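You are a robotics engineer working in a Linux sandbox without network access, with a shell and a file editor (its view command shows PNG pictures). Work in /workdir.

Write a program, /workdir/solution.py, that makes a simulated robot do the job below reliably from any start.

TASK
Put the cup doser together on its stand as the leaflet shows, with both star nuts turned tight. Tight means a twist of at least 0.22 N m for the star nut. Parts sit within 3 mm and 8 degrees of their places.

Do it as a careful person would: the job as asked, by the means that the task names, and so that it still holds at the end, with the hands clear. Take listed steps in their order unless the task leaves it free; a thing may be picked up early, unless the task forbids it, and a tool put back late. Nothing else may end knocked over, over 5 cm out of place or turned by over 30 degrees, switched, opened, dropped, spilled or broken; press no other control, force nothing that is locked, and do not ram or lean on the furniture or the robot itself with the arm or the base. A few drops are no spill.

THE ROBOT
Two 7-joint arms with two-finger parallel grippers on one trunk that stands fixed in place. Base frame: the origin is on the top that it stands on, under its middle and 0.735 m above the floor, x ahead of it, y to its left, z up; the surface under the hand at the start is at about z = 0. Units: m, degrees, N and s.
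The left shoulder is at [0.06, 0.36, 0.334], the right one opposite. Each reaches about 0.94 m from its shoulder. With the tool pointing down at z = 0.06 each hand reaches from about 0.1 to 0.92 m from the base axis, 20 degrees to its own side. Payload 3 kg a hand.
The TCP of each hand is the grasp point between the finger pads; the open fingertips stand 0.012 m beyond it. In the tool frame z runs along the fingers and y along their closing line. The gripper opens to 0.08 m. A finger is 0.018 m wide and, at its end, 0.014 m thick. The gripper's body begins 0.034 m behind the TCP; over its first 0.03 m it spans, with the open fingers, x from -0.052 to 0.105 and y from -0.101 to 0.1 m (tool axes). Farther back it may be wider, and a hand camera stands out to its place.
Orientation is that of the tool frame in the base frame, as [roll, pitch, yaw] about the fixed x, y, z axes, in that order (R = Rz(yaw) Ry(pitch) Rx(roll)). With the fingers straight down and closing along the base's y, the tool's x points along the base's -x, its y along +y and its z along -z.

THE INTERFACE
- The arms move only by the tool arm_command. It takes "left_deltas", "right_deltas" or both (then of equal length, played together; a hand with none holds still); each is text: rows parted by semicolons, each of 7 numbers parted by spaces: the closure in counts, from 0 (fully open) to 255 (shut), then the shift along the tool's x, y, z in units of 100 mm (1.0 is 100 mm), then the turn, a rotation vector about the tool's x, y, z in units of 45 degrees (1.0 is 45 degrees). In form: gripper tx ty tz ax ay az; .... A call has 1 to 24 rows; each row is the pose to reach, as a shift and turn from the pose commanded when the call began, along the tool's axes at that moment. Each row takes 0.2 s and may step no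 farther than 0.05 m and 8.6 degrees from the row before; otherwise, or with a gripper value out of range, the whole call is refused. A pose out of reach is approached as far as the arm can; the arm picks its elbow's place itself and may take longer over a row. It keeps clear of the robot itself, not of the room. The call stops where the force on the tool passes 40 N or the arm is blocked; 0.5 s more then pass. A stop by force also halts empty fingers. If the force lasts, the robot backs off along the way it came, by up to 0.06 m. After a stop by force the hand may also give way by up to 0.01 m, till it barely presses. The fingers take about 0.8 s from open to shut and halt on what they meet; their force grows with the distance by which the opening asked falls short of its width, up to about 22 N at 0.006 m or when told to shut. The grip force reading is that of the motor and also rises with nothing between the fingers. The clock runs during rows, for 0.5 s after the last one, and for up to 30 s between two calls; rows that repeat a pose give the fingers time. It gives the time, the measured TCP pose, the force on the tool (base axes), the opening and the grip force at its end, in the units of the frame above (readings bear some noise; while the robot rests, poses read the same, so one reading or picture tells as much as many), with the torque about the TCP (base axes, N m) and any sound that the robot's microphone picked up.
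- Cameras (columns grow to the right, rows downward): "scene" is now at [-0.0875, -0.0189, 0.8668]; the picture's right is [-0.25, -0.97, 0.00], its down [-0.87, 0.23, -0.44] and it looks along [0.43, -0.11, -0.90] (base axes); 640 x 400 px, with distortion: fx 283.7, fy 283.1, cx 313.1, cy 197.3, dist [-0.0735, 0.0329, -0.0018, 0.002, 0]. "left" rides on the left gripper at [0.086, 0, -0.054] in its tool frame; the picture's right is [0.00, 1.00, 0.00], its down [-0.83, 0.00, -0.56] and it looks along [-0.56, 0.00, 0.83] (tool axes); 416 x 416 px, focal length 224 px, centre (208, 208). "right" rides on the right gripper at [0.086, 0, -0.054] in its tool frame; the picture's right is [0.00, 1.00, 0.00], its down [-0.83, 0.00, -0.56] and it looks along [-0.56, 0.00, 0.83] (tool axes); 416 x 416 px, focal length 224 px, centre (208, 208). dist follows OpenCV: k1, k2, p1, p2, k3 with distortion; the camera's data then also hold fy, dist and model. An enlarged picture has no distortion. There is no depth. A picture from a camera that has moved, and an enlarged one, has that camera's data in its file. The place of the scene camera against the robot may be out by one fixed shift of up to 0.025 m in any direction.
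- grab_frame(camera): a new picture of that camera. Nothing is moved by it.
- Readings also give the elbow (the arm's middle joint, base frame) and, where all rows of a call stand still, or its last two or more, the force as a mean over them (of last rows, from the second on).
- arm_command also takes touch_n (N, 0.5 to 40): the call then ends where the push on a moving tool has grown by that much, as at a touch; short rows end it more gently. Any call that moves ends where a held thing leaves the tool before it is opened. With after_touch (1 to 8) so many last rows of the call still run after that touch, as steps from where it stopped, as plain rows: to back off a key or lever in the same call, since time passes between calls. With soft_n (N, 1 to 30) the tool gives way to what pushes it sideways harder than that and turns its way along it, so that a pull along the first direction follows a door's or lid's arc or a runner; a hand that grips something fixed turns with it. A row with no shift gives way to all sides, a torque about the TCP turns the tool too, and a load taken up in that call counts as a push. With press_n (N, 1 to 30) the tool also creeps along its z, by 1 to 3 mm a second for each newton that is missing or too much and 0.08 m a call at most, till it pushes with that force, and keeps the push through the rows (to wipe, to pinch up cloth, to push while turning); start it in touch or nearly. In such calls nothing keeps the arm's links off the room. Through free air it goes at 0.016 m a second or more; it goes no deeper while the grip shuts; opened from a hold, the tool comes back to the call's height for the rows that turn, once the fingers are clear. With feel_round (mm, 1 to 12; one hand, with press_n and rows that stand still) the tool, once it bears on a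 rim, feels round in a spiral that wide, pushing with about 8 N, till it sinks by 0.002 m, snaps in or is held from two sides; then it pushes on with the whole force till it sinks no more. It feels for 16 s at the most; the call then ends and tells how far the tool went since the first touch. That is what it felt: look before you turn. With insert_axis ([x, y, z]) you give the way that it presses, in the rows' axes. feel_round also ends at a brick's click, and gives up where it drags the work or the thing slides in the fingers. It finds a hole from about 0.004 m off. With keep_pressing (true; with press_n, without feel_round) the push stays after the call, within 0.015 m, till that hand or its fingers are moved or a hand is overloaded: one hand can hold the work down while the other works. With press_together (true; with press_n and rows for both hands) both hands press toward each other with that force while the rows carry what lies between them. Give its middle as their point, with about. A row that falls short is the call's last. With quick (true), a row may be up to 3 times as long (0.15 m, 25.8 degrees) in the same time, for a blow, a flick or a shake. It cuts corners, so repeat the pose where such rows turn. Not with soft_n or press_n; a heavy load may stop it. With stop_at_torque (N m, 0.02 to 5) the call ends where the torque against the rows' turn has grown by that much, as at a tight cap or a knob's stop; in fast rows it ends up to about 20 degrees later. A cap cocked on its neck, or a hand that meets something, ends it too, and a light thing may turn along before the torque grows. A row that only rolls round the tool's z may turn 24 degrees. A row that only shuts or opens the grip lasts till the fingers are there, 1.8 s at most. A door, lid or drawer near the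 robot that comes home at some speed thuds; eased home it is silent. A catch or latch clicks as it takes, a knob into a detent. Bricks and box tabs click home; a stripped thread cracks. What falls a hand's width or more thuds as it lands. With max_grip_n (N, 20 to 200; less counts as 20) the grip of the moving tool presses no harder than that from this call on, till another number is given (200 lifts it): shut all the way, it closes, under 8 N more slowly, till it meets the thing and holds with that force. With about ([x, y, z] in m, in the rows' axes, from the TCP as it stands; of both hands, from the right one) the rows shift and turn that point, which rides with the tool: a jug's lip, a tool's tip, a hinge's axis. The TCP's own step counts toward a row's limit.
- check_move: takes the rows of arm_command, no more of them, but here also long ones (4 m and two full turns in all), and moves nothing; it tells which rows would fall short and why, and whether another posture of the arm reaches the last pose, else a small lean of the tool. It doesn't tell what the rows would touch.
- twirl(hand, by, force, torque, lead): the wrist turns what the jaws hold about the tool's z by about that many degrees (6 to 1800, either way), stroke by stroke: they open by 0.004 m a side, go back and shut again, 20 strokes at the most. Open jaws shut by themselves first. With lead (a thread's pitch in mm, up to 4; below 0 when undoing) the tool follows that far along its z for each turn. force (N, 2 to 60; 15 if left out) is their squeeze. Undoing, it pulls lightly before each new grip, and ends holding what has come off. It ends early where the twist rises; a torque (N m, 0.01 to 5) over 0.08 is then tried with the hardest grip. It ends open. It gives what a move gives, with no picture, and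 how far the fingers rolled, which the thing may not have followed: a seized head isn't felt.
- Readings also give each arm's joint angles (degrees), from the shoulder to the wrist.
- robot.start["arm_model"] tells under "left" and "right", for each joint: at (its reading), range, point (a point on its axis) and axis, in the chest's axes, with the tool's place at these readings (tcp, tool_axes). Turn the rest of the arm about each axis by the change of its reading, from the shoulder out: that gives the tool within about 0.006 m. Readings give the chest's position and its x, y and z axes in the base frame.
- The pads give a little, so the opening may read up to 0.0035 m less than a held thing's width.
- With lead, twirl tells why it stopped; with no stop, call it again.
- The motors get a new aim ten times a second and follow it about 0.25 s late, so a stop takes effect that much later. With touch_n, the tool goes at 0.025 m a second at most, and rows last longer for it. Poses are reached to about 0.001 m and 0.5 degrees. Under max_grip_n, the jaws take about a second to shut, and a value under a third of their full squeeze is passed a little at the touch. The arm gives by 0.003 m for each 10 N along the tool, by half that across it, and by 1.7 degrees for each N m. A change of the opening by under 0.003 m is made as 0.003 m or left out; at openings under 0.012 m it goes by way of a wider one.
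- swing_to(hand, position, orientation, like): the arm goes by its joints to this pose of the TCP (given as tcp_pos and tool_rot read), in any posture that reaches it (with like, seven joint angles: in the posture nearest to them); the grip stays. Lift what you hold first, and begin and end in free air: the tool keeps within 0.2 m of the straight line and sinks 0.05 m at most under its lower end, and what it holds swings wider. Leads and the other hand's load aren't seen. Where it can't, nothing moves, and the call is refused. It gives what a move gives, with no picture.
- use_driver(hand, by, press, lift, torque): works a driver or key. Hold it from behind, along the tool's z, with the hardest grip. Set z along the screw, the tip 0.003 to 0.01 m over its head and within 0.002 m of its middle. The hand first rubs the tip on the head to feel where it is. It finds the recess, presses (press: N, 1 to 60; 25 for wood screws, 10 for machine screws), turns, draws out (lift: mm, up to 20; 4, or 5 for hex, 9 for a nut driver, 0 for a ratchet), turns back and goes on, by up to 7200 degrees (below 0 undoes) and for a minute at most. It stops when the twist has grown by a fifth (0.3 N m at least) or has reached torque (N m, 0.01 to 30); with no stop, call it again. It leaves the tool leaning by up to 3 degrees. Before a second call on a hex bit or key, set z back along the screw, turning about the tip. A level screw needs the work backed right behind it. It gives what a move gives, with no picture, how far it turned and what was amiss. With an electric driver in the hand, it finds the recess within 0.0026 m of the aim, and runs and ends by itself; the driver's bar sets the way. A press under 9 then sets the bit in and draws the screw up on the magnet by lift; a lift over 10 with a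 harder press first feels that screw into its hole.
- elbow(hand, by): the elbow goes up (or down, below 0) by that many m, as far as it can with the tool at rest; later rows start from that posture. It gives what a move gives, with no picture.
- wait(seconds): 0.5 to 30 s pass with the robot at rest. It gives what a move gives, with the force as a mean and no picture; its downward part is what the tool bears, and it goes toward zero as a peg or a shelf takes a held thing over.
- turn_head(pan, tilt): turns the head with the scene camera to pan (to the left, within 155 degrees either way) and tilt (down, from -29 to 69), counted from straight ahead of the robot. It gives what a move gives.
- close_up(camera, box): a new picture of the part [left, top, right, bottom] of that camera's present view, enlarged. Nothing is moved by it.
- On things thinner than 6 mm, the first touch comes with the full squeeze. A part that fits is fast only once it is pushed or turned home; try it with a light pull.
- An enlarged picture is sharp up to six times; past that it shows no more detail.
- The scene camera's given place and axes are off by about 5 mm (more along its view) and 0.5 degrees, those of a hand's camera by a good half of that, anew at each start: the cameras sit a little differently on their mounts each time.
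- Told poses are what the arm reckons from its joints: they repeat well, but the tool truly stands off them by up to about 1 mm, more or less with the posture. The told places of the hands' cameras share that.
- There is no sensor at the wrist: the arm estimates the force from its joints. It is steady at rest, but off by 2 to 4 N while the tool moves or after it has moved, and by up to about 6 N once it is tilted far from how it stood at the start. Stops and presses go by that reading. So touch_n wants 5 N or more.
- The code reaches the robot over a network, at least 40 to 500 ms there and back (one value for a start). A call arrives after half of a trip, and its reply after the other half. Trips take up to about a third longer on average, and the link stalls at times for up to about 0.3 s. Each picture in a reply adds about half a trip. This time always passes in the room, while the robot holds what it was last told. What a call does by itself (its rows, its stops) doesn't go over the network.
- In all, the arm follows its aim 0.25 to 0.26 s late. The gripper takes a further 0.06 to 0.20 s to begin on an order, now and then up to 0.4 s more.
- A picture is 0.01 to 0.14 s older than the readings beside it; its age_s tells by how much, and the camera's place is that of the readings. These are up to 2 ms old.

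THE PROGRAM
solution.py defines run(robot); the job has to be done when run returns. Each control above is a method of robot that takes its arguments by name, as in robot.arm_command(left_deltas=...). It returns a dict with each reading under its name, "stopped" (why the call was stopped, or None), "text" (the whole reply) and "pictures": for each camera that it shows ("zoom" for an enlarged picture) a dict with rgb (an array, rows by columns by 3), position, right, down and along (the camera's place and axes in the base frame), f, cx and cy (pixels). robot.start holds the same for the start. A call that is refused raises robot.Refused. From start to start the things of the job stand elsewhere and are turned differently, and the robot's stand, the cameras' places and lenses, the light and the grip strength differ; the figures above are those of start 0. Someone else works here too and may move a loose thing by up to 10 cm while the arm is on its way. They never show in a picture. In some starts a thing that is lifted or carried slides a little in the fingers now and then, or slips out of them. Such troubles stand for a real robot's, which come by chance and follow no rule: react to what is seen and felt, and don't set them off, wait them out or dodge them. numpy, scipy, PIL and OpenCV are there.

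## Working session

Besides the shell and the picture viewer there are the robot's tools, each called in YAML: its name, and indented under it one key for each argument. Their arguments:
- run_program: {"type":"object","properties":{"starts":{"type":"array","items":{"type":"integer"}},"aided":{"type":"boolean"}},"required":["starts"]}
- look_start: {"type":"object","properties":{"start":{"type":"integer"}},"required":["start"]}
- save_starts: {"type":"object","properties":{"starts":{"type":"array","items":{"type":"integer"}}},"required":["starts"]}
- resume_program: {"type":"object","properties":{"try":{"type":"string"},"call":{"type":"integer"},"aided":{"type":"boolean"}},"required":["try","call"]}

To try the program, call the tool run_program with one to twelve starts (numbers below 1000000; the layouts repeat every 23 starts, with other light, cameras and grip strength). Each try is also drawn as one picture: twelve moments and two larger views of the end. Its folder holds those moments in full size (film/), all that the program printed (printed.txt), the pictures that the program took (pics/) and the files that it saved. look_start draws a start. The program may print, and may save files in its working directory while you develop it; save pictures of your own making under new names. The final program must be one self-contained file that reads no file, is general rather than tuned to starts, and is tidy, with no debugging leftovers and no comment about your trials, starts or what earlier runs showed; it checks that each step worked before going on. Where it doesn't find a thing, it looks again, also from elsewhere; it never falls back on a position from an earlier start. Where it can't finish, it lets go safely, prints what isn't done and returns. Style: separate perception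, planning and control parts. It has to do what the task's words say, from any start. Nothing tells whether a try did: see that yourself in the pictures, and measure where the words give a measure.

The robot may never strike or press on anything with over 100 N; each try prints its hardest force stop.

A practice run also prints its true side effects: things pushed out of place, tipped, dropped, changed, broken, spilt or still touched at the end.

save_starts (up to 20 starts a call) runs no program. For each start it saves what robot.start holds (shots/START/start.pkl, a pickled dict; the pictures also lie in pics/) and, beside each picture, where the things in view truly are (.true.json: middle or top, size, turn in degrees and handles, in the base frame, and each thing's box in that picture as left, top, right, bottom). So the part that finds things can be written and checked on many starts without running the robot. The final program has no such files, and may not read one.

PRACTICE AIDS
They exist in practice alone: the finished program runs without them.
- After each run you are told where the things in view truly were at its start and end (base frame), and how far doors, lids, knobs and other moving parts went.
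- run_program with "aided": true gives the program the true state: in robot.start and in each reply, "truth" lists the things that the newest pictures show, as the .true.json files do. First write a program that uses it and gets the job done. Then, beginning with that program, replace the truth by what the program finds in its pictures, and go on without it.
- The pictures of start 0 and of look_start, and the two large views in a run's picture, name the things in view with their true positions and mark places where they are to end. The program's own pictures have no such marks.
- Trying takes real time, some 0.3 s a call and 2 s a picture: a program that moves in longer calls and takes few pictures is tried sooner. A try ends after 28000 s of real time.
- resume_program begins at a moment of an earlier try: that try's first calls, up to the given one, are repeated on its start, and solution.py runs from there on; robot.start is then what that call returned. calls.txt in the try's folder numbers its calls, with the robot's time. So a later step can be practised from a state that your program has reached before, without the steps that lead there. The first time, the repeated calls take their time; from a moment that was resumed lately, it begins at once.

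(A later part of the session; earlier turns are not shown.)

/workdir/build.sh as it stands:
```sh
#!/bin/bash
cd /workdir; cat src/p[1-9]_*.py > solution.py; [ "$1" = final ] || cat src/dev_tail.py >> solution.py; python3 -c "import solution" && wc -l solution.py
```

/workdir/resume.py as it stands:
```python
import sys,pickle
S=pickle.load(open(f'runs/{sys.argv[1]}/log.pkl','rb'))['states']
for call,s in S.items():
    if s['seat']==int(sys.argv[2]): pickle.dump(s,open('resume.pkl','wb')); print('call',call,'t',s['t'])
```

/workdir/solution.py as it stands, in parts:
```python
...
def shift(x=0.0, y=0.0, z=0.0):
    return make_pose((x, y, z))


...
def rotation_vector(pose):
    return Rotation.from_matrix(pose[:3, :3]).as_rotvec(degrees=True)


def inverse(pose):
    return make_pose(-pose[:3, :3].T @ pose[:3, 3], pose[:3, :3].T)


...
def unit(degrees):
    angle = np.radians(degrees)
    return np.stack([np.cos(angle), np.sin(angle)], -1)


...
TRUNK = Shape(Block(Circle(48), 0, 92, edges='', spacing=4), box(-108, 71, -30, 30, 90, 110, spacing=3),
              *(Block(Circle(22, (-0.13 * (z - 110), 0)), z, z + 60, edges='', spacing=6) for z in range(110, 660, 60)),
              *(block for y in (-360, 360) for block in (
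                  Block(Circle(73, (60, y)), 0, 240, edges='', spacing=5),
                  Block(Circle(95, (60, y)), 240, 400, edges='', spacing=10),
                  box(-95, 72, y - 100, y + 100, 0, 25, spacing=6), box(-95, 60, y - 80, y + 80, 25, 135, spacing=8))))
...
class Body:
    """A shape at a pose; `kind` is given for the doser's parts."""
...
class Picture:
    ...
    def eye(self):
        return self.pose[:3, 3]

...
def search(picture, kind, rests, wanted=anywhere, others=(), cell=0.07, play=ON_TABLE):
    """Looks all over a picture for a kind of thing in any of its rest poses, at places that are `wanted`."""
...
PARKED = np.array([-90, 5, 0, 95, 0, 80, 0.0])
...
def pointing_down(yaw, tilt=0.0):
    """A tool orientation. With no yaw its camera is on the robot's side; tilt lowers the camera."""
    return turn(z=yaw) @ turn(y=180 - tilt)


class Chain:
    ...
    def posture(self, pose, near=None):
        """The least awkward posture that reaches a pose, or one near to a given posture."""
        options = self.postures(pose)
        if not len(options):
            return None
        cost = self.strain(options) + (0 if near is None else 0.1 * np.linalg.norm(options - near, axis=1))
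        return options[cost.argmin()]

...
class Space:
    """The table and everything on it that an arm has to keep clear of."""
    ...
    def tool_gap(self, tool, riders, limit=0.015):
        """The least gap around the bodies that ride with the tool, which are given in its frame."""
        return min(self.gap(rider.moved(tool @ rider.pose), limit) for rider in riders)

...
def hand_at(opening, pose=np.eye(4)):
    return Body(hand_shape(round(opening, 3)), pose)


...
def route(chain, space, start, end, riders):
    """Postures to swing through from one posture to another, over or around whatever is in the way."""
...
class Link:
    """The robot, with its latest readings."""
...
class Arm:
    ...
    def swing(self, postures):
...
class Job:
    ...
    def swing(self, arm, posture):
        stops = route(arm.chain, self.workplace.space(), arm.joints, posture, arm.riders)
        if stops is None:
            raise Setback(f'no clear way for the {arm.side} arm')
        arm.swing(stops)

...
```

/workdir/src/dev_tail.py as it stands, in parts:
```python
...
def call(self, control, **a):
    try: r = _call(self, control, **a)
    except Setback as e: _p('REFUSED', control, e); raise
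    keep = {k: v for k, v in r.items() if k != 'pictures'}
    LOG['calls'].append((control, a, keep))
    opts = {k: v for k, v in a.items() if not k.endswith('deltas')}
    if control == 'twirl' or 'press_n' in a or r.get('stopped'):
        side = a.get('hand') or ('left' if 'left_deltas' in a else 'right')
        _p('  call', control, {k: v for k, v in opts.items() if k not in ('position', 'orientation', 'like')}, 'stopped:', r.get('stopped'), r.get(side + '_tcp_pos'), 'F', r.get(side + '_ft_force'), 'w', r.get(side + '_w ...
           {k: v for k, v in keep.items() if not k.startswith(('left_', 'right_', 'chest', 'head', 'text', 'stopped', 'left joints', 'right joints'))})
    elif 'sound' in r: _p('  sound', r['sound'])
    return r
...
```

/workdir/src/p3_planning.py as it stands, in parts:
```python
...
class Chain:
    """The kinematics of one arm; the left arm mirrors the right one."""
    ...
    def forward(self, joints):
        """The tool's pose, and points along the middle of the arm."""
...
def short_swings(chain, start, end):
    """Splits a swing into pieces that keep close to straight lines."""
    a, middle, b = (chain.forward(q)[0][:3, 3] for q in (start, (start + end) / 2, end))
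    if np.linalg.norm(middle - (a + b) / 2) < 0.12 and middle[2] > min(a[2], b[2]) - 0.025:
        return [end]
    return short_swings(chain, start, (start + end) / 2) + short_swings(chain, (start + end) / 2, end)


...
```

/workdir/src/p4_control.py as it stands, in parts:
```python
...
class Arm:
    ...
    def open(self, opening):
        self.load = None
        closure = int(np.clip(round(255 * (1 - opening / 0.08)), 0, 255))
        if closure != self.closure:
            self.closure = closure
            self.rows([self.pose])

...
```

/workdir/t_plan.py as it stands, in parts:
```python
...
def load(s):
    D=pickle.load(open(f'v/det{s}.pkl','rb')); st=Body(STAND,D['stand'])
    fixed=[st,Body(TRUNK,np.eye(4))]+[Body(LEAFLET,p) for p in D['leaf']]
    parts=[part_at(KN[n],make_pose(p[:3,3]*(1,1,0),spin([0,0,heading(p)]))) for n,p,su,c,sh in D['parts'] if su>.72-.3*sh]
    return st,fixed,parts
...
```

```bash
cd /workdir && grep -v -e REFUSED -e 'Trying again: swing' runs/009_start8/printed.txt | cut -c1-330 | tail -n +8; python3 - <<'E'
import pickle
L=pickle.load(open('runs/009_start8/log.pkl','rb'))
for c,a,r in L['calls'][104:]: print(c,{k:v for k,v in a.items() if 'deltas' not in k},r.get('right_joint angles'),r.get('left_joint angles'),r.get('t'))
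E
```

```text
[25] calibrated [-0.9854  0.371  -2.6172] [ 0.0129 -0.331  -0.1359] [ 0.3907 -0.0896 -0.    ] -89.84827690853038
[25] take_stock  t=47.3 real=36 cpu=7
[32]   locate p12 calibrate stand sup 0.76 shown 1.00 d [ 2.59 -2.28 -0.94] r [ 0.01  0.07 -0.38]
[32]   fit p12 calibrate stand sup 0.76 shown 1.00 d [ 0.   -0.   -0.01] r [-0. -0. -0.]
[35]   locate p13 calibrate stand sup 0.73 shown 0.86 d [-0.48  2.5  -0.67] r [-0.24 -0.2   0.11]
[35]   fit p13 calibrate stand sup 0.73 shown 0.86 d [ 0. -0. -0.] r [-0.01 -0.01  0.  ]
[38]   locate p14 calibrate stand sup 0.70 shown 1.00 d [-3.16 -0.15 -1.26] r [-0.09 -0.46  0.04]
[38]   fit p14 calibrate stand sup 0.70 shown 1.00 d [ 0.01  0.   -0.01] r [ 0.   -0.02  0.01]
[38] calibrated [ 1.1414 -1.7018 -2.0167] [-0.1963  0.054  -0.1155] [ 0.3915 -0.0908 -0.    ] -90.0568977702365
[41] clear_ahead [('thrust ring', [0.197, -0.014]), ('cup disc', [0.427, 0.188]), ('liner disc', [0.394, -0.39]), ('cup liner', [0.273, -0.339]), ('cup liner', [0.475, -0.513]), ('scraper', [0.595, 0.205]), ('cup liner', [0.597, -0.514]), ('cup liner', [0.476, -0.636]), ('cup liner', [0.334, -0.251]), ('post sleeve', [0.658, -0.
[41] fit_part ==== 0 post sleeve t=115.5 real=107 cpu=39
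[45]   locate p16 review post sleeve sup 0.69 shown 1.00 col 0.24 d [-2.   -0.32  0.29] r [0.05 0.18 3.29]
[45] grip right post sleeve [ 0.6564 -0.3762] cost 26.3 tilt 0 q [ -2.6  23.1   1.1 116.8  -0.7  40.  -46.8] t=124.7 real=114 cpu=40
[47]   locate p17 grip post sleeve sup 0.77 shown 1.00 col 0.18 d [-0.99 -1.59  1.9 ] r [-0.08  0.01 -4.6 ]
[50] insert right w 0.0295 held [-0.1777  0.     70.1037] t=136.5 real=123 cpu=40
[55]   fit p18 measure_load post sleeve sup 0.51 shown 0.90 col 0.17 d [ 0.76  0.35 -0.08] r [ 0.02  0.03 -0.06]
[55]   locate p18 measure_load post sleeve sup 0.68 shown 0.90 col 0.16 d [ 0.72  1.   -0.9 ] r [-0.32  0.92 -2.69]
[55]   fit p18 sight_seat stand sup 0.68 shown 0.76 d [-0.1  -0.11  0.34] r [ 0.  0. -0.]
[57]   fit p19 measure_load post sleeve sup 0.72 shown 0.90 col 0.16 d [-0.15 -0.55 -0.07] r [-0.01  0.03 -0.12]
[57]   locate p19 measure_load post sleeve sup 0.73 shown 0.90 col 0.16 d [-0.13 -0.24 -0.36] r [-0.13  0.15  3.69]
[57]   fit p19 sight_seat stand sup 0.72 shown 0.56 d [-0.08 -0.5   0.25] r [ 0.01 -0.   -0.02]
[66]   fit p20 sight_seat stand sup 0.59 shown 0.99 d [ 0.1  -0.29  0.47] r [ 0.01 -0.01 -0.01]
[66] fit_part ==== 1 thrust ring t=167.2 real=158 cpu=41
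[70]   locate p21 review thrust ring sup 0.84 shown 1.00 col 0.61 d [ 1.41 -0.41  0.06] r [-0.02  0.05  4.28]
[70]   locate p21 review dosing cup sup 0.53 shown 1.00 col 0.90 d [0.1  0.47 0.23] r [ 0.03 -0.08  3.49]
[70]   locate p21 review dosing cup sup 0.58 shown 1.00 col 0.63 d [-0.17  0.19 -0.41] r [ 0.03 -0.02  0.97]
[70]   locate p21 review dosing cup sup 0.57 shown 1.00 col 0.57 d [ 0.31 -0.35 -0.24] r [0.02 0.04 1.9 ]
[70] grip right thrust ring [ 0.1988 -0.0148] cost 67.7 tilt 0 q [ 52.8  -2.   15.9 161.3   1.3  20.8 -87.3] t=175.8 real=167 cpu=44
[72]   locate p22 grip thrust ring sup 0.79 shown 1.00 col 0.78 d [-0.92  0.17 -0.14] r [-0.02 -0.04  3.06]
[75] insert right w 0.0431 held [-0.1745  0.     13.3423] t=190.7 real=179 cpu=44
[78]   fit p23 measure_load thrust ring sup 0.76 shown 0.91 col 0.78 d [1.08 0.63 0.03] r [-0.05  0.03 -0.07]
[78]   locate p23 measure_load thrust ring sup 0.77 shown 0.90 col 0.79 d [ 1.09  1.07 -0.29] r [-0.18  0.22  2.8 ]
[78]   fit p23 sight_seat stand sup 0.73 shown 0.75 d [-0.01 -0.24  0.2 ] r [-0.02 -0.04  0.09]
[80]   fit p24 measure_load thrust ring sup 0.84 shown 0.88 col 0.76 d [-0.13  0.17  0.1 ] r [0.03 0.01 0.06]
[80]   locate p24 measure_load thrust ring sup 0.84 shown 0.88 col 0.76 d [-0.14  0.71 -0.31] r [-0.24  0.14 -3.72]
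[80]   fit p24 sight_seat stand sup 0.66 shown 0.56 d [-0.21 -0.33  0.37] r [ 0.01 -0.01  0.24]
[88]   fit p25 sight_seat stand sup 0.71 shown 0.75 d [-0.15 -0.13  0.17] r [-0.03 -0.04  0.06]
[88] fit_part ==== 2 cup disc t=213.8 real=206 cpu=46
[92]   locate p26 review cup disc sup 0.88 shown 1.00 col 0.79 d [ 2.24 -1.48  0.55] r [ 0.05 -0.04 -0.17]
[92] grip right cup disc [0.4289 0.1865] cost 41.7 tilt 0 q [ 53.5  34.9   3.  102.1  -2.4  43.  -37.1] t=220.9 real=213 cpu=47
[94]   locate p27 grip cup disc sup 0.82 shown 0.92 col 0.75 d [-0.15 -0.04  0.84] r [-0.02 -0.08 -0.01]
[97] insert right w 0.0415 held [-0.5636  0.     27.0601] t=234.3 real=224 cpu=47
[100]   fit p28 measure_load cup disc sup 0.68 shown 0.83 col 0.92 d [1.28 0.11 0.03] r [ 0.29 -0.16  0.04]
[100]   locate p28 measure_load cup disc sup 0.69 shown 0.83 col 0.92 d [1.32 0.13 0.01] r [ 0.35 -0.17  0.04]
[100]   fit p28 sight_seat stand sup 0.69 shown 0.31 d [ 0.12 -0.26 -0.25] r [ 0.01 -0.04  0.02]
[102]   fit p29 measure_load cup disc sup 0.67 shown 0.83 col 0.91 d [-0.07 -0.06 -0.03] r [0.06 0.01 0.09]
[102]   locate p29 measure_load cup disc sup 0.67 shown 0.83 col 0.91 d [-0.06 -0.06 -0.04] r [0.09 0.02 0.1 ]
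[102]   fit p29 sight_seat stand sup 0.76 shown 0.17 d [-0.3  -0.39 -0.14] r [-0.   -0.02  0.11]
[110]   fit p30 sight_seat stand sup 0.49 shown 0.76 d [-0.15  0.06  0.3 ] r [ 0.02 -0.06  0.  ]
[110] fit_part ==== 3 dosing cup t=258.2 real=250 cpu=47
Not finished: the dosing cup could not be fitted. Still to be fitted: dosing cup, dosing cup, dosing cup, dosing cup, dosing cup, dosing cup, dose spacer, liner disc, cup liner, cup liner, cup liner, cup liner, cup liner, cup liner, scraper, star nut, star nut.
[113] END real 285 cpu 63
arm_command {} [34.5, 4.0, 4.5, 151.7, -0.6, 24.3, -20.5] [-82.7, 4.9, -7.6, 95.2, 0.7, 79.7, -0.4] 248.1
arm_command {'touch_n': 6} [34.6, 5.7, 4.3, 151.9, -1.8, 22.1, -19.4] [-82.7, 4.9, -7.6, 95.2, 0.7, 79.7, -0.4] 251.2
arm_command {'touch_n': 7} [34.9, 11.9, 3.7, 150.8, -3.6, 17.6, -18.1] [-82.7, 4.9, -7.6, 95.2, 0.7, 79.7, -0.4] 254.6
arm_command {} [34.9, 11.9, 3.7, 150.8, -3.6, 17.6, -18.1] [-82.7, 4.9, -7.6, 95.2, 0.7, 79.7, -0.4] 256.0
arm_command {} [34.0, -4.2, 5.3, 151.0, 0.2, 33.5, -20.9] [-82.7, 4.9, -7.6, 95.2, 0.7, 79.7, -0.4] 258.2
close_up {'camera': 'right', 'box': [0, 0, 416, 416]} None None None
arm_command {} [34.0, -4.2, 5.3, 151.0, 0.2, 33.5, -20.8] [-82.7, 4.9, -7.6, 95.2, 0.7, 79.7, -0.4] 262.8
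swing_to {'hand': 'right', 'position': [0.5464365588166882, -0.590204337639197, 0.2996812645825561], 'orientation': [179.87268504028884, -0.12876249483154464, 164.99516421545695], 'like': [-28.0, 0.3999999999999999, 2.65, 123.0, 0.1, 56.75, -10.4]} [-0.6, 0.4, -24.7, 123.0, 0.1, 56.7, -10.2] [-82.7, 4.9, -7.6, 95.2, 0.7, 79.7, -0.4] 285.6
swing_to {'hand': 'right', 'position': [0.06000000000000003, -0.9502194291150386, 0.4491729152197157], 'orientation': [180.0, 0.0, 90.0], 'like': [-90.0, 5.0, 0.0, 95.0, 0.0, 80.0, 0.0]} [-86.1, 4.9, -4.0, 95.2, 0.4, 79.9, -0.4] [-82.6, 4.9, -7.7, 95.3, 0.7, 79.7, -0.4] 290.1
```

View /workdir/runs/009_start8/film.png

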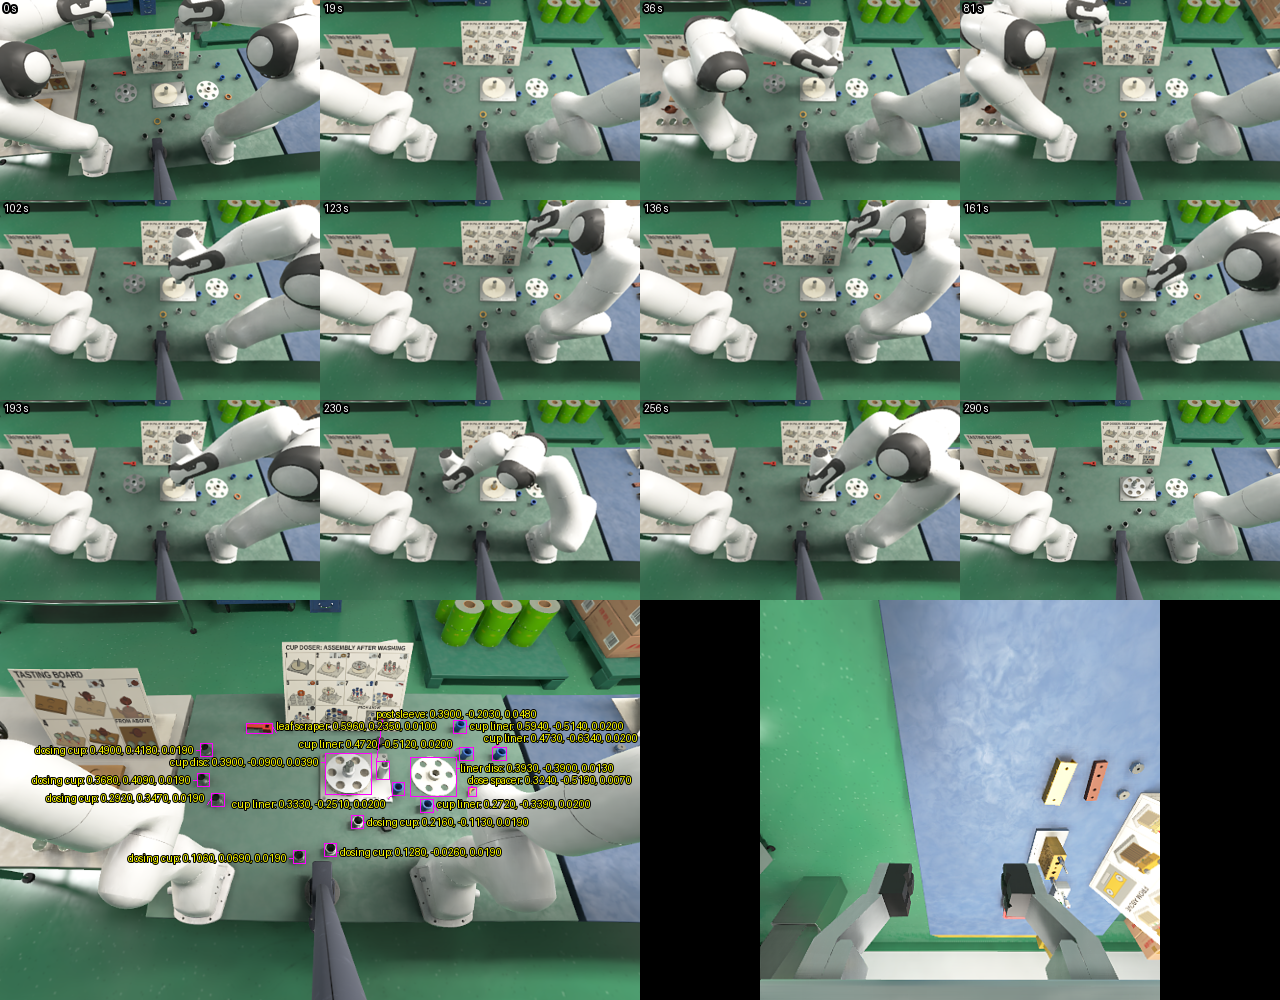

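```bash
cd /workdir && sed -i "s/_p('REFUSED', control, e)/_p('REFUSED', e, {k: np.round(v, 3) if isinstance(v, list) else v for k, v in a.items() if 'deltas' not in k})/" src/dev_tail.py && cat src/p[1-4]_*.py > solution.py && cat >> solution.py <<'E'
import pickle
def check(arm, poses):
    start = inverse(arm.pose)
    steps = [np.r_[(start @ pose)[:3, 3] / 0.1, rotation_vector(start @ pose) / 45] for pose in poses]
    text = ';'.join(f'{arm.closure} ' + ' '.join(f'{n:.5f}' for n in step) for step in steps)
    return arm.link.call('check_move', **{f'{arm.side}_deltas': text})
def run(robot):
    link = Link(robot); arms = {s: Arm(link, s) for s in ('left', 'right')}
    sp = Space([Body(TRUNK, np.eye(4))])
    for a in arms.values(): a.swing(route(a.chain, sp, a.joints, PARKED, a.riders))
    a = arms['right']; out = []
    for yaw in (0, 45, 90, 135, 180):
        p = shift(0.27, -0.02, 0.16) @ pointing_down(yaw)
        q = a.chain.posture(p)
        if q is None: continue
        a.swing(route(a.chain, sp, a.joints, q, a.riders))
        for z in (0.04, 0.115):
            poses = [shift(x, -0.02, z) @ pointing_down(yaw) for x in np.arange(0.27, 0.04, -0.01)]
            r = check(a, poses)
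            print('yaw', yaw, 'z', z, [k for k in r if k != 'text'], r['text'][:700])
            print('    gaps', [int(1000 * sp.tool_gap(p, [hand_at(0.08)], 0.09)) for p in poses])
E
```

```text
(no output)
```

run_program:
  starts: [8]

```text
start 8: the program ran to its end; ended at 36 s after 21 calls; force stops 0; side effects: none; picture: runs/010_start8/film.png
truly, at the start (base frame, m): thrust ring middle [0.197, -0.015, 0.005], turned -102.0 degrees; cup disc middle [0.427, 0.187, 0.013], turned -55.0 degrees; dose spacer middle [0.324, -0.519, 0.007], turned 55.0 degrees; liner disc middle [0.393, -0.39, 0.013], turned -87.0 degrees; dosing cup middle [0.128, -0.026, 0.019], turned -72.0 degrees; cup liner middle [0.272, -0.339, 0.02], turned 39.0 degrees; dosing cup middle [0.216, -0.113, 0.019], turned 24.0 degrees; dosing cup middle [0.292, 0.347, 0.019], turned 155.0 degrees; cup liner middle [0.333, -0.251, 0.02], turned 175.0 degrees; dosing cup middle [0.106, 0.069, 0.019], turned 88.0 degrees; cup liner middle [0.594, -0.514, 0.02], turned 72.0 degrees; dosing cup middle [0.49, 0.418, 0.019], turned 13.0 degrees; cup liner middle [0.472, -0.512, 0.02], turned -131.0 degrees; dosing cup middle [0.368, 0.409, 0.019], turned -130.0 degrees; cup liner middle [0.473, -0.634, 0.02], turned -45.0 degrees; post sleeve middle [0.656, -0.376, 0.036], turned 76.0 degrees
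truly, at the end (base frame, m): thrust ring middle [0.197, -0.015, 0.005], turned -102.0 degrees; cup disc middle [0.427, 0.187, 0.013], turned -55.0 degrees; dose spacer middle [0.324, -0.519, 0.007], turned 55.0 degrees; liner disc middle [0.393, -0.39, 0.013], turned -87.0 degrees; dosing cup middle [0.128, -0.026, 0.019], turned -72.0 degrees; cup liner middle [0.272, -0.339, 0.02], turned 39.0 degrees; dosing cup middle [0.216, -0.113, 0.019], turned 24.0 degrees; dosing cup middle [0.292, 0.347, 0.019], turned 155.0 degrees; dosing cup middle [0.106, 0.069, 0.019], turned 88.0 degrees; dosing cup middle [0.49, 0.418, 0.019], turned 13.0 degrees; dosing cup middle [0.368, 0.409, 0.019], turned -130.0 degrees; post sleeve middle [0.656, -0.376, 0.036], turned 76.0 degrees; leaf scraper middle [0.596, 0.235, 0.01], turned -93.0 degrees; star nut middle [0.207, -0.207, 0.011], turned 125.0 degrees; leaflet middle [0.681, -0.079, 0.133], turned -91.0 degrees; tasting cup middle [0.128, 0.9, 0.017], turned -90.0 degrees
m would meet the robot's body; short by 0.007 m and 0.0 degrees; no clear posture reaches the last pose from here)
    gaps [83, 76, 69, 62, 55, 48, 40, 39, 39, 38, 32, 25, 19, 14, 11, 4, -2, -5, -5, -5, -10, -17, -21]
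yaw 90 z 0.04 ['stopped', 'right hand would fall short', 'pictures'] right hand would fall short: row 15, 16, 17, 18, 19, 20, 21, 22, 23 (row 15: the arm would meet the robot's body; short by 0.004 m and 0.0 degrees; no clear posture reaches the last pose from here)
    gaps [90, 86, 75, 65, 55, 45, 35, 25, 15, 5, -4, -14, -20, -20, -20, -20, -20, -20, -20, -21, -21, -21, -21]
yaw 90 z 0.115 ['stopped', 'right hand would fall short', 'pictures'] right hand would fall short: row 18, 19, 20, 21, 22, 23 (row 18: the arm would meet the robot's body; short by 0.006 m and 0.0 degrees; no clear posture reaches the last pose from here)
    gaps [90, 86, 75, 65, 55, 45, 39, 39, 39, 39, 32, 22, 17, 11, 4, -5, -10, -17, -19, -21, -21, -21, -21]
yaw 135 z 0.04 ['stopped', 'right hand would fall short', 'pictures'] right hand would fall short: row 21, 22, 23 (row 21: the arm would meet the robot's body; short by 0.011 m and 0.0 degrees; no clear posture reaches the last pose from here)
    gaps [90, 90, 84, 77, 70, 63, 56, 49, 48, 42, 35, 28, 21, 14, 7, 0, -6, -13, -15, -21, -21, -21, -21]
yaw 135 z 0.115 ['stopped', 'right hand would fall short', 'pictures'] right hand would fall short: row 23 (row 23: the arm would meet the robot's body; short by 0.004 m and 0.0 degrees; no clear posture reaches the last pose from here; it does with the tool turned by [-15.0, 0.0, 0.0] degrees about the base axes)
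    gaps [90, 90, 90, 85, 78, 70, 63, 56, 49, 48, 40, 39, 38, 31, 24, 17, 11, 9, 8, 8, 1, -5, -12]
yaw 180 z 0.04 ['stopped', 'right hand would fall short', 'pictures'] right hand would fall short: row 20, 21, 22, 23 (row 20: the arm would meet the robot's body; short by 0.006 m and 0.0 degrees; no clear posture reaches the last pose from here)
    gaps [90, 90, 90, 90, 90, 90, 85, 75, 65, 55, 45, 35, 25, 15, 5, -4, -14, -10, -11, -13, -20, -21, -21]
yaw 180 z 0.115 ['stopped', 'right hand would fall short', 'pictures'] right hand would fall short: row 23 (row 23: the arm would meet the robot's body; short by 0.009 m and 0.0 degrees; no clear posture reaches the last pose from here; it does with the tool turned by [15.0, 0.0, 0.0] degrees about the base axes)
    gaps [90, 90, 90, 90, 90, 90, 85, 75, 65, 55, 48, 48, 48, 46, 39, 38, 28, 18, 9, 0, -6, -7, -12]
```

```bash
cd /workdir && ./build.sh && python3 resume.py 009_start8 3 && sed -n 108,113p runs/009_start8/calls.txt; head -c 1500 runs/010_start8/printed.txt
```

```text
1694 solution.py
call 110 t 258.2
108 256.0 s arm_command
109 258.2 s arm_command
110 258.8 s close_up
111 262.8 s arm_command
112 285.6 s swing_to
113 290.1 s swing_to
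yaw 0 z 0.04 ['stopped', 'right hand would fall short', 'pictures'] right hand would fall short: row 16, 17, 18, 19, 20, 21, 22, 23 (row 16: the arm would meet the robot's body; short by 0.01 m and 0.0 degrees; no clear posture reaches the last pose from here)
    gaps [90, 82, 72, 62, 52, 42, 32, 22, 12, 2, -7, -12, -10, -10, -10, -10, -10, -12, -12, -13, -20, -21, -21]
yaw 0 z 0.115 ['stopped', 'right hand would fall short', 'pictures'] right hand would fall short: row 18, 19, 20, 21, 22, 23 (row 18: the arm would meet the robot's body; short by 0.009 m and 0.0 degrees; no clear posture reaches the last pose from here; it does with the tool turned by [15.0, 0.0, 0.0] degrees about the base axes)
    gaps [90, 82, 72, 63, 52, 50, 50, 50, 50, 50, 41, 31, 21, 11, 3, -2, -9, -10, -13, -12, -13, -9, -7]
yaw 45 z 0.04 ['stopped', 'right hand would fall short', 'pictures'] right hand would fall short: row 19, 20, 21, 22, 23 (row 19: the arm would meet the robot's body; short by 0.009 m and 0.0 degrees; no clear posture reaches the last pose from here)
    gaps [78, 71, 64, 57, 50, 48, 40, 33, 26, 19, 12, 5, -1, -8, -15, -21, -21, -21, -21, -20, -21, -21, -21]
yaw 45 z 0.115 ['stopped', 'right hand would fall short', 'pictures'] right hand would fall short: row 22, 23 (row 22: the arm would meet the robot's body; short by 0.007 m and 0.0 degrees; no clear posture reaches the last pose from here)
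    gaps [83, 76, 69, 62, 55, 48, 40, 39, 39, 38, 32, 25, 19, 14, 11, 4, -2, -5, -5, -5
```

resume_program:
  try: "009_start8"
  call: 110

```text
start 8: the program ran to its end; ended at 288 s after 14 calls; force stops 0; side effects: none; picture: runs/011_start8/film.png
truly, at the start (base frame, m): thrust ring middle [0.197, -0.015, 0.005], turned -102.0 degrees; cup disc middle [0.427, 0.187, 0.013], turned -55.0 degrees; dose spacer middle [0.324, -0.519, 0.007], turned 55.0 degrees; liner disc middle [0.393, -0.39, 0.013], turned -87.0 degrees; dosing cup middle [0.128, -0.026, 0.019], turned -72.0 degrees; cup liner middle [0.272, -0.339, 0.02], turned 39.0 degrees; dosing cup middle [0.216, -0.113, 0.019], turned 24.0 degrees; dosing cup middle [0.292, 0.347, 0.019], turned 155.0 degrees; cup liner middle [0.333, -0.251, 0.02], turned 175.0 degrees; dosing cup middle [0.106, 0.069, 0.019], turned 88.0 degrees; cup liner middle [0.594, -0.514, 0.02], turned 72.0 degrees; dosing cup middle [0.49, 0.418, 0.019], turned 13.0 degrees; cup liner middle [0.472, -0.512, 0.02], turned -131.0 degrees; dosing cup middle [0.368, 0.409, 0.019], turned -130.0 degrees; cup liner middle [0.473, -0.634, 0.02], turned -45.0 degrees; post sleeve middle [0.656, -0.376, 0.036], turned 76.0 degrees
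truly, at the end (base frame, m): cup disc middle [0.39, -0.09, 0.039], turned -91.0 degrees; dose spacer middle [0.324, -0.519, 0.007], turned 55.0 degrees; liner disc middle [0.393, -0.39, 0.013], turned -87.0 degrees; dosing cup middle [0.128, -0.026, 0.019], turned -72.0 degrees; cup liner middle [0.272, -0.339, 0.02], turned 39.0 degrees; dosing cup middle [0.216, -0.113, 0.019], turned 24.0 degrees; dosing cup middle [0.292, 0.347, 0.019], turned 155.0 degrees; cup liner middle [0.333, -0.251, 0.02], turned 175.0 degrees; dosing cup middle [0.106, 0.069, 0.019], turned 88.0 degrees; cup liner middle [0.594, -0.514, 0.02], turned 72.0 degrees; dosing cup middle [0.49, 0.418, 0.019], turned 13.0 degrees; cup liner middle [0.472, -0.512, 0.02], turned -131.0 degrees; dosing cup middle [0.368, 0.409, 0.019], turned -130.0 degrees; cup liner middle [0.473, -0.634, 0.02], turned -45.0 degrees; post sleeve middle [0.39, -0.203, 0.048], turned 110.0 degrees; leaf scraper middle [0.596, 0.235, 0.01], turned -93.0 degrees
ation': array([180.   ,   0.   , -60.824]), 'like': array([ 71.386,  49.785,   0.668,  75.275,  -0.623,  54.944, -47.   ])}
Trying again: swing_to was refused: it found no way there; nothing moved.
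[2] REFUSED swing_to was refused: it found no way there; nothing moved {'hand': 'right', 'position': array([0.292, 0.347, 0.115]), 'orientation': array([180.   ,   0.   , -60.824]), 'like': array([ 71.386,  49.785,   0.668,  75.275,  -0.623,  54.944, -47.   ])}
Trying again: swing_to was refused: it found no way there; nothing moved.
[2] REFUSED swing_to was refused: it found no way there; nothing moved {'hand': 'right', 'position': array([0.292, 0.347, 0.115]), 'orientation': array([180.   ,   0.   , -60.824]), 'like': array([ 71.386,  49.785,   0.668,  75.275,  -0.623,  54.944, -47.   ])}
Trying again: swing_to was refused: it found no way there; nothing moved.
[2] REFUSED swing_to was refused: it found no way there; nothing moved {'hand': 'right', 'position': array([0.292, 0.347, 0.115]), 'orientation': array([180.   ,   0.   , -60.824]), 'like': array([ 71.386,  49.785,   0.668,  75.275,  -0.623,  54.944, -47.   ])}
Trying again: swing_to was refused: it found no way there; nothing moved.
[2] REFUSED swing_to was refused: it found no way there; nothing moved {'hand': 'right', 'position': array([0.292, 0.347, 0.115]), 'orientation': array([180.   ,   0.   , -60.824]), 'like': array([ 71.386,  49.785,   0.668,  75.275,  -0.623,  54.944, -47.   ])}
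Trying again: swing_to was refused: it found no way there; nothing moved.
[2] REFUSED swing_to was refused: it found no way there; nothing moved {'hand': 'right', 'position': array([0.292, 0.347, 0.115]), 'orientation': array([180.   ,   0.   , -60.824]), 'like': array([ 71.386,  49.785,   0.668,  75.275,  -0.623,  54.944, -47.   ])}
Trying again: swing_to was refused: it found no way there; nothing moved.
[2] REFUSED swing_to was refused: it found no way there; nothing moved {'hand': 'right', 'position': array([0.292, 0.347, 0.115]), 'orientation': array([180.   ,   0.   , -60.824]), 'like': array([ 71.386,  49.785,   0.668,  75.275,  -0.623,  54.944, -47.   ])}
Trying again: swing_to was refused: it found no way there; nothing moved.
Not finished: the dosing cup could not be fitted. Still to be fitted: dosing cup, dosing cup, dosing cup, dosing cup, dosing cup, dosing cup, dose spacer, liner disc, cup liner, cup liner, cup liner, cup liner, cup liner, cup liner, scraper, star nut, star nut.
[4] END real 229 cpu 14
```

```bash
cd /workdir && cat src/p[1-4]_*.py > solution.py && cat >> solution.py <<'E'
import pickle, re
def check(arm, poses):
    start = inverse(arm.pose)
    steps = [np.r_[(start @ pose)[:3, 3] / 0.1, rotation_vector(start @ pose) / 45] for pose in poses]
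    text = ';'.join(f'{arm.closure} ' + ' '.join(f'{n:.5f}' for n in step) for step in steps)
    return arm.link.call('check_move', **{f'{arm.side}_deltas': text})
def run(robot):
    link = Link(robot); arms = {s: Arm(link, s) for s in ('left', 'right')}
    sp = Space([Body(TRUNK, np.eye(4))])
    for a in arms.values(): a.swing(route(a.chain, sp, a.joints, PARKED, a.riders))
    a = arms['right']
    for yaw in (30, 120):
        p = shift(0.36, 0.12, 0.16) @ pointing_down(yaw)
        a.swing(route(a.chain, sp, a.joints, a.chain.posture(p), a.riders))
        for ang in (0, -20, -40, -60, -80):
            rs = np.arange(0.30, 0.085, -0.01)
            poses = [shift(*(np.array([0.06, 0.36]) + r * unit(ang)), 0.115) @ pointing_down(yaw) for r in rs]
            r = check(a, poses); m = re.search(r'row (\d+)[^(]*\((.*)', r['text'])
            print('yaw', yaw, 'ang', ang, (round(rs[int(m[1]) - 1], 2), m[2][:150]) if m else r['text'][:80])
    p0 = shift(0.39, -0.09, 0.18) @ pointing_down(30); q0 = a.chain.posture(p0)
    for x, y in ((0.292, 0.347), (0.31, 0.347), (0.33, 0.347), (0.292, 0.3), (0.22, 0.25), (0.15, 0.2), (0.11, 0.22)):
        p = shift(x, y, 0.115) @ pointing_down(119); q = a.chain.posture(p)
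        a.swing(route(a.chain, sp, a.joints, q0, a.riders))
        try: a.swing([q]); print(x, y, 'ok', q.round(), a.joints)
        except Setback as e: print(x, y, e, q.round())
E
```

```text
(no output)
```

run_program:
  starts: [8]

```text
start 8: the program ran to its end; ended at 54 s after 33 calls; force stops 0; side effects: none; picture: runs/012_start8/film.png
truly, at the start (base frame, m): thrust ring middle [0.197, -0.015, 0.005], turned -102.0 degrees; cup disc middle [0.427, 0.187, 0.013], turned -55.0 degrees; dose spacer middle [0.324, -0.519, 0.007], turned 55.0 degrees; liner disc middle [0.393, -0.39, 0.013], turned -87.0 degrees; dosing cup middle [0.128, -0.026, 0.019], turned -72.0 degrees; cup liner middle [0.272, -0.339, 0.02], turned 39.0 degrees; dosing cup middle [0.216, -0.113, 0.019], turned 24.0 degrees; dosing cup middle [0.292, 0.347, 0.019], turned 155.0 degrees; cup liner middle [0.333, -0.251, 0.02], turned 175.0 degrees; dosing cup middle [0.106, 0.069, 0.019], turned 88.0 degrees; cup liner middle [0.594, -0.514, 0.02], turned 72.0 degrees; dosing cup middle [0.49, 0.418, 0.019], turned 13.0 degrees; cup liner middle [0.472, -0.512, 0.02], turned -131.0 degrees; dosing cup middle [0.368, 0.409, 0.019], turned -130.0 degrees; cup liner middle [0.473, -0.634, 0.02], turned -45.0 degrees; post sleeve middle [0.656, -0.376, 0.036], turned 76.0 degrees
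truly, at the end (base frame, m): cup disc middle [0.427, 0.187, 0.013], turned -55.0 degrees; dosing cup middle [0.128, -0.026, 0.019], turned -72.0 degrees; dosing cup middle [0.216, -0.113, 0.019], turned 24.0 degrees; dosing cup middle [0.49, 0.418, 0.019], turned 13.0 degrees; dosing cup middle [0.368, 0.409, 0.019], turned -130.0 degrees; leaf scraper middle [0.596, 0.235, 0.01], turned -93.0 degrees; star nut middle [0.207, -0.207, 0.011], turned 125.0 degrees; tasting cup middle [0.128, 0.9, 0.017], turned -90.0 degrees
yaw 30 ang 0 (np.float64(0.23), 'row 8: the arm would meet the other arm; short by 0.01 m and 0.0 degrees; no clear posture reaches the last pose from here)')
yaw 30 ang -20 (np.float64(0.19), 'row 12: the arm would meet the other arm; short by 0.009 m and 0.0 degrees; no clear posture reaches the last pose from here)')
yaw 30 ang -40 (np.float64(0.18), "row 13: the arm would meet the robot's body; short by 0.012 m and 0.0 degrees; no clear posture reaches the last pose from here)")
yaw 30 ang -60 (np.float64(0.19), "row 12: the arm would meet the robot's body; short by 0.008 m and 0.0 degrees; no clear posture reaches the last pose from here)")
yaw 30 ang -80 (np.float64(0.18), "row 13: the arm would meet the robot's body; short by 0.013 m and 0.0 degrees; no clear posture reaches the last pose from here)")
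yaw 120 ang 0 (np.float64(0.23), 'row 8: the arm would meet the other arm; short by 0.01 m and 0.0 degrees; no clear posture reaches the last pose from here)')
yaw 120 ang -20 (np.float64(0.19), 'row 12: the arm would meet the other arm; short by 0.005 m and 0.0 degrees; no clear posture reaches the last pose from here)')
yaw 120 ang -40 (np.float64(0.17), 'row 14: the arm would meet the other arm; short by 0.009 m and 0.0 degrees; no clear posture reaches the last pose from here)')
yaw 120 ang -60 (np.float64(0.14), 'row 17: the arm would meet the other arm; short by 0.011 m and 0.0 degrees; no clear posture reaches the last pose from here)')
yaw 120 ang -80 (np.float64(0.12), 'row 19: the arm would meet the other arm; short by 0.008 m and 0.0 degrees; no clear posture reaches the last pose from here)')
0.292 0.347 swing_to was refused: it found no way there; nothing moved [ 72.  50.   0.  75.  -0.  55. -47.]
0.31 0.347 swing_to was refused: it found no way there; nothing moved [ 71.  51.  -0.  73.   0.  56. -48.]
0.33 0.347 swing_to was refused: it found no way there; nothing moved [ 69.  53.  -0.  70.   0.  57. -50.]
0.292 0.3 swing_to was refused: it found no way there; nothing moved [ 71.  41.  -0.  91.   0.  48. -48.]
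0.22 0.25 ok [ 76.  31.  -1. 109.   0.  40. -44.] [ 73.8  30.8   1.6 109.2  -1.5  40.  -42.8]
0.15 0.2 ok [ 81.  22.   0. 124.  -0.  34. -38.] [ 81.2  22.4  -0.2 123.7   0.2  33.9 -38.3]
0.11 0.22 ok [ 84.  24.   1. 120.  -1.  35. -34.] [ 85.8  24.2  -0.6 120.6   0.2  35.1 -33.9]
```

```bash
cd /workdir && cat > /tmp/a.py <<'E'
exec(open('t_plan.py').read().split("if __name__=='__main__':\n  for")[0])
c=Chain('right'); q0=c.posture(shift(0.39,-0.09,0.18)@pointing_down(30)); print(q0)
for x,y in ((0.292,0.347),(0.33,0.347),(0.292,0.3),(0.22,0.25),(0.15,0.2)):
    q=c.posture(shift(x,y,0.115)@pointing_down(119)); P=np.array([c.forward(q0+(q-q0)*s)[0][:3,3] for s in np.linspace(0,1,9)])
    print(x,y,P[:,2],np.linalg.norm(P-np.linspace(P[0],P[-1],9),axis=1).max().round(3),len(short_swings(c,q0,q)))
import pickle
print()
for run in ('009_start8',):
  prev=None
  for cn,a,r in pickle.load(open(f'runs/{run}/log.pkl','rb'))['calls']:
    if cn=='swing_to' and prev:
        h=a['hand']; c=Chain(h); q0=np.array(prev[h+'_joint angles']); q=np.array(r[h+'_joint angles']); P=np.array([c.forward(q0+(q-q0)*s)[0][:3,3] for s in np.linspace(0,1,17)])
        print(h,'dip',(min(P[0,2],P[-1,2])-P[:,2].min()).round(3),'dev',np.linalg.norm(P-np.linspace(P[0],P[-1],17),axis=1).max().round(3),'dq',np.abs(q-q0).max().round(),'like err',(q-a['like']).round(),'dt',round(r['t']-prev['t'],1))
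    if 'left_tcp_pos' in r: prev=r
E
python3 /tmp/a.py
```

```text
[ 32.851  -5.413   6.576 150.797   1.09   34.585   8.5  ]
0.292 0.347 [0.18  0.185 0.185 0.182 0.174 0.164 0.15  0.134 0.115] 0.071 1
0.33 0.347 [0.18  0.186 0.187 0.183 0.176 0.165 0.151 0.134 0.115] 0.072 1
0.292 0.3 [0.18  0.182 0.181 0.176 0.169 0.159 0.146 0.132 0.115] 0.055 1
0.22 0.25 [0.18  0.178 0.175 0.169 0.162 0.153 0.142 0.129 0.115] 0.047 1
0.15 0.2 [0.18  0.176 0.171 0.164 0.157 0.148 0.138 0.127 0.115] 0.044 1

left dip 0.0 dev 0.053 dq 43.0 like err [ 5. -0. -5.  0.  0. -0. -1.] dt 2.8
left dip 0.0 dev 0.054 dq 44.0 like err [ 9.  0. -9.  0.  1. -0. -1.] dt 2.5
right dip 0.0 dev 0.056 dq 45.0 like err [ 3.  0. -3.  0.  0. -0. -0.] dt 3.4
right dip 0.0 dev 0.058 dq 40.0 like err [ 12.   0. -12.   0.   1.   0.  -1.] dt 3.4
left dip 0.0 dev 0.118 dq 66.0 like err [-1. -0.  1.  0. -0. -0. -0.] dt 16.2
left dip 0.0 dev 0.119 dq 66.0 like err [-3. -0.  3.  0. -1. -0.  1.] dt 3.3
left dip 0.0 dev 0.0 dq 4.0 like err [ 1. -0. -1.  0.  0. -0. -0.] dt 1.3
left dip 0.0 dev 0.0 dq 91.0 like err [-1.  0.  1. -0. -1.  0.  1.] dt 4.4
left dip 0.0 dev 0.0 dq 89.0 like err [ 2. -0. -2.  0.  1. -0. -0.] dt 4.3
left dip 0.0 dev 0.031 dq 39.0 like err [ 0. -0. -0.  0.  0.  0. -0.] dt 33.9
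left dip 0.0 dev 0.032 dq 38.0 like err [ 1. -0. -1.  0.  0. -0. -0.] dt 3.1
left dip 0.0 dev 0.119 dq 61.0 like err [ 7. -0. -7.  0.  1. -0. -0.] dt 3.9
right dip 0.0 dev 0.095 dq 38.0 like err [-18.   0.  18.  -0.   0.  -0.  -0.] dt 3.7
right dip 0.0 dev 0.086 dq 72.0 like err [-3. -0.  3.  0.  0. -0.  0.] dt 4.2
right dip 0.0 dev 0.0 dq 90.0 like err [ 3.  0. -3.  0. -0.  0.  0.] dt 4.3
right dip 0.0 dev 0.0 dq 90.0 like err [ 3.  0. -3. -0. -0.  0.  0.] dt 4.3
right dip 0.0 dev 0.034 dq 62.0 like err [-0. -0. -0. -0.  0.  0.  0.] dt 3.8
right dip 0.0 dev 0.031 dq 62.0 like err [ 1.  0. -2.  0. -0. -0.  0.] dt 2.7
right dip 0.0 dev 0.084 dq 48.0 like err [-1. -0.  1.  0. -0. -0.  0.] dt 3.3
right dip 0.0 dev 0.0 dq 4.0 like err [-1.  0.  1.  0. -1. -0.  0.] dt 1.6
right dip 0.0 dev 0.04 dq 44.0 like err [-0.  0.  1. -0.  0.  0.  0.] dt 2.4
right dip 0.0 dev 0.0 dq 6.0 like err [-0.  0.  1. -0.  0. -0.  0.] dt 1.4
right dip 0.0 dev 0.03 dq 37.0 like err [-4. -0.  4. -0. -0.  0.  0.] dt 2.1
right dip 0.0 dev 0.016 dq 41.0 like err [ 10.   0. -10.   0.  -1.  -0.   1.] dt 2.6
right dip 0.0 dev 0.026 dq 50.0 like err [-1. -0.  2.  0. -1. -0.  1.] dt 2.7
right dip 0.0 dev 0.027 dq 49.0 like err [ 2.  0. -2. -0. -0.  0.  0.] dt 2.7
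right dip 0.0 dev 0.087 dq 35.0 like err [ 27.   0. -27.   0.   0.  -0.   0.] dt 22.8
right dip 0.0 dev 0.096 dq 86.0 like err [ 4. -0. -4.  0.  0. -0. -0.] dt 4.5
```

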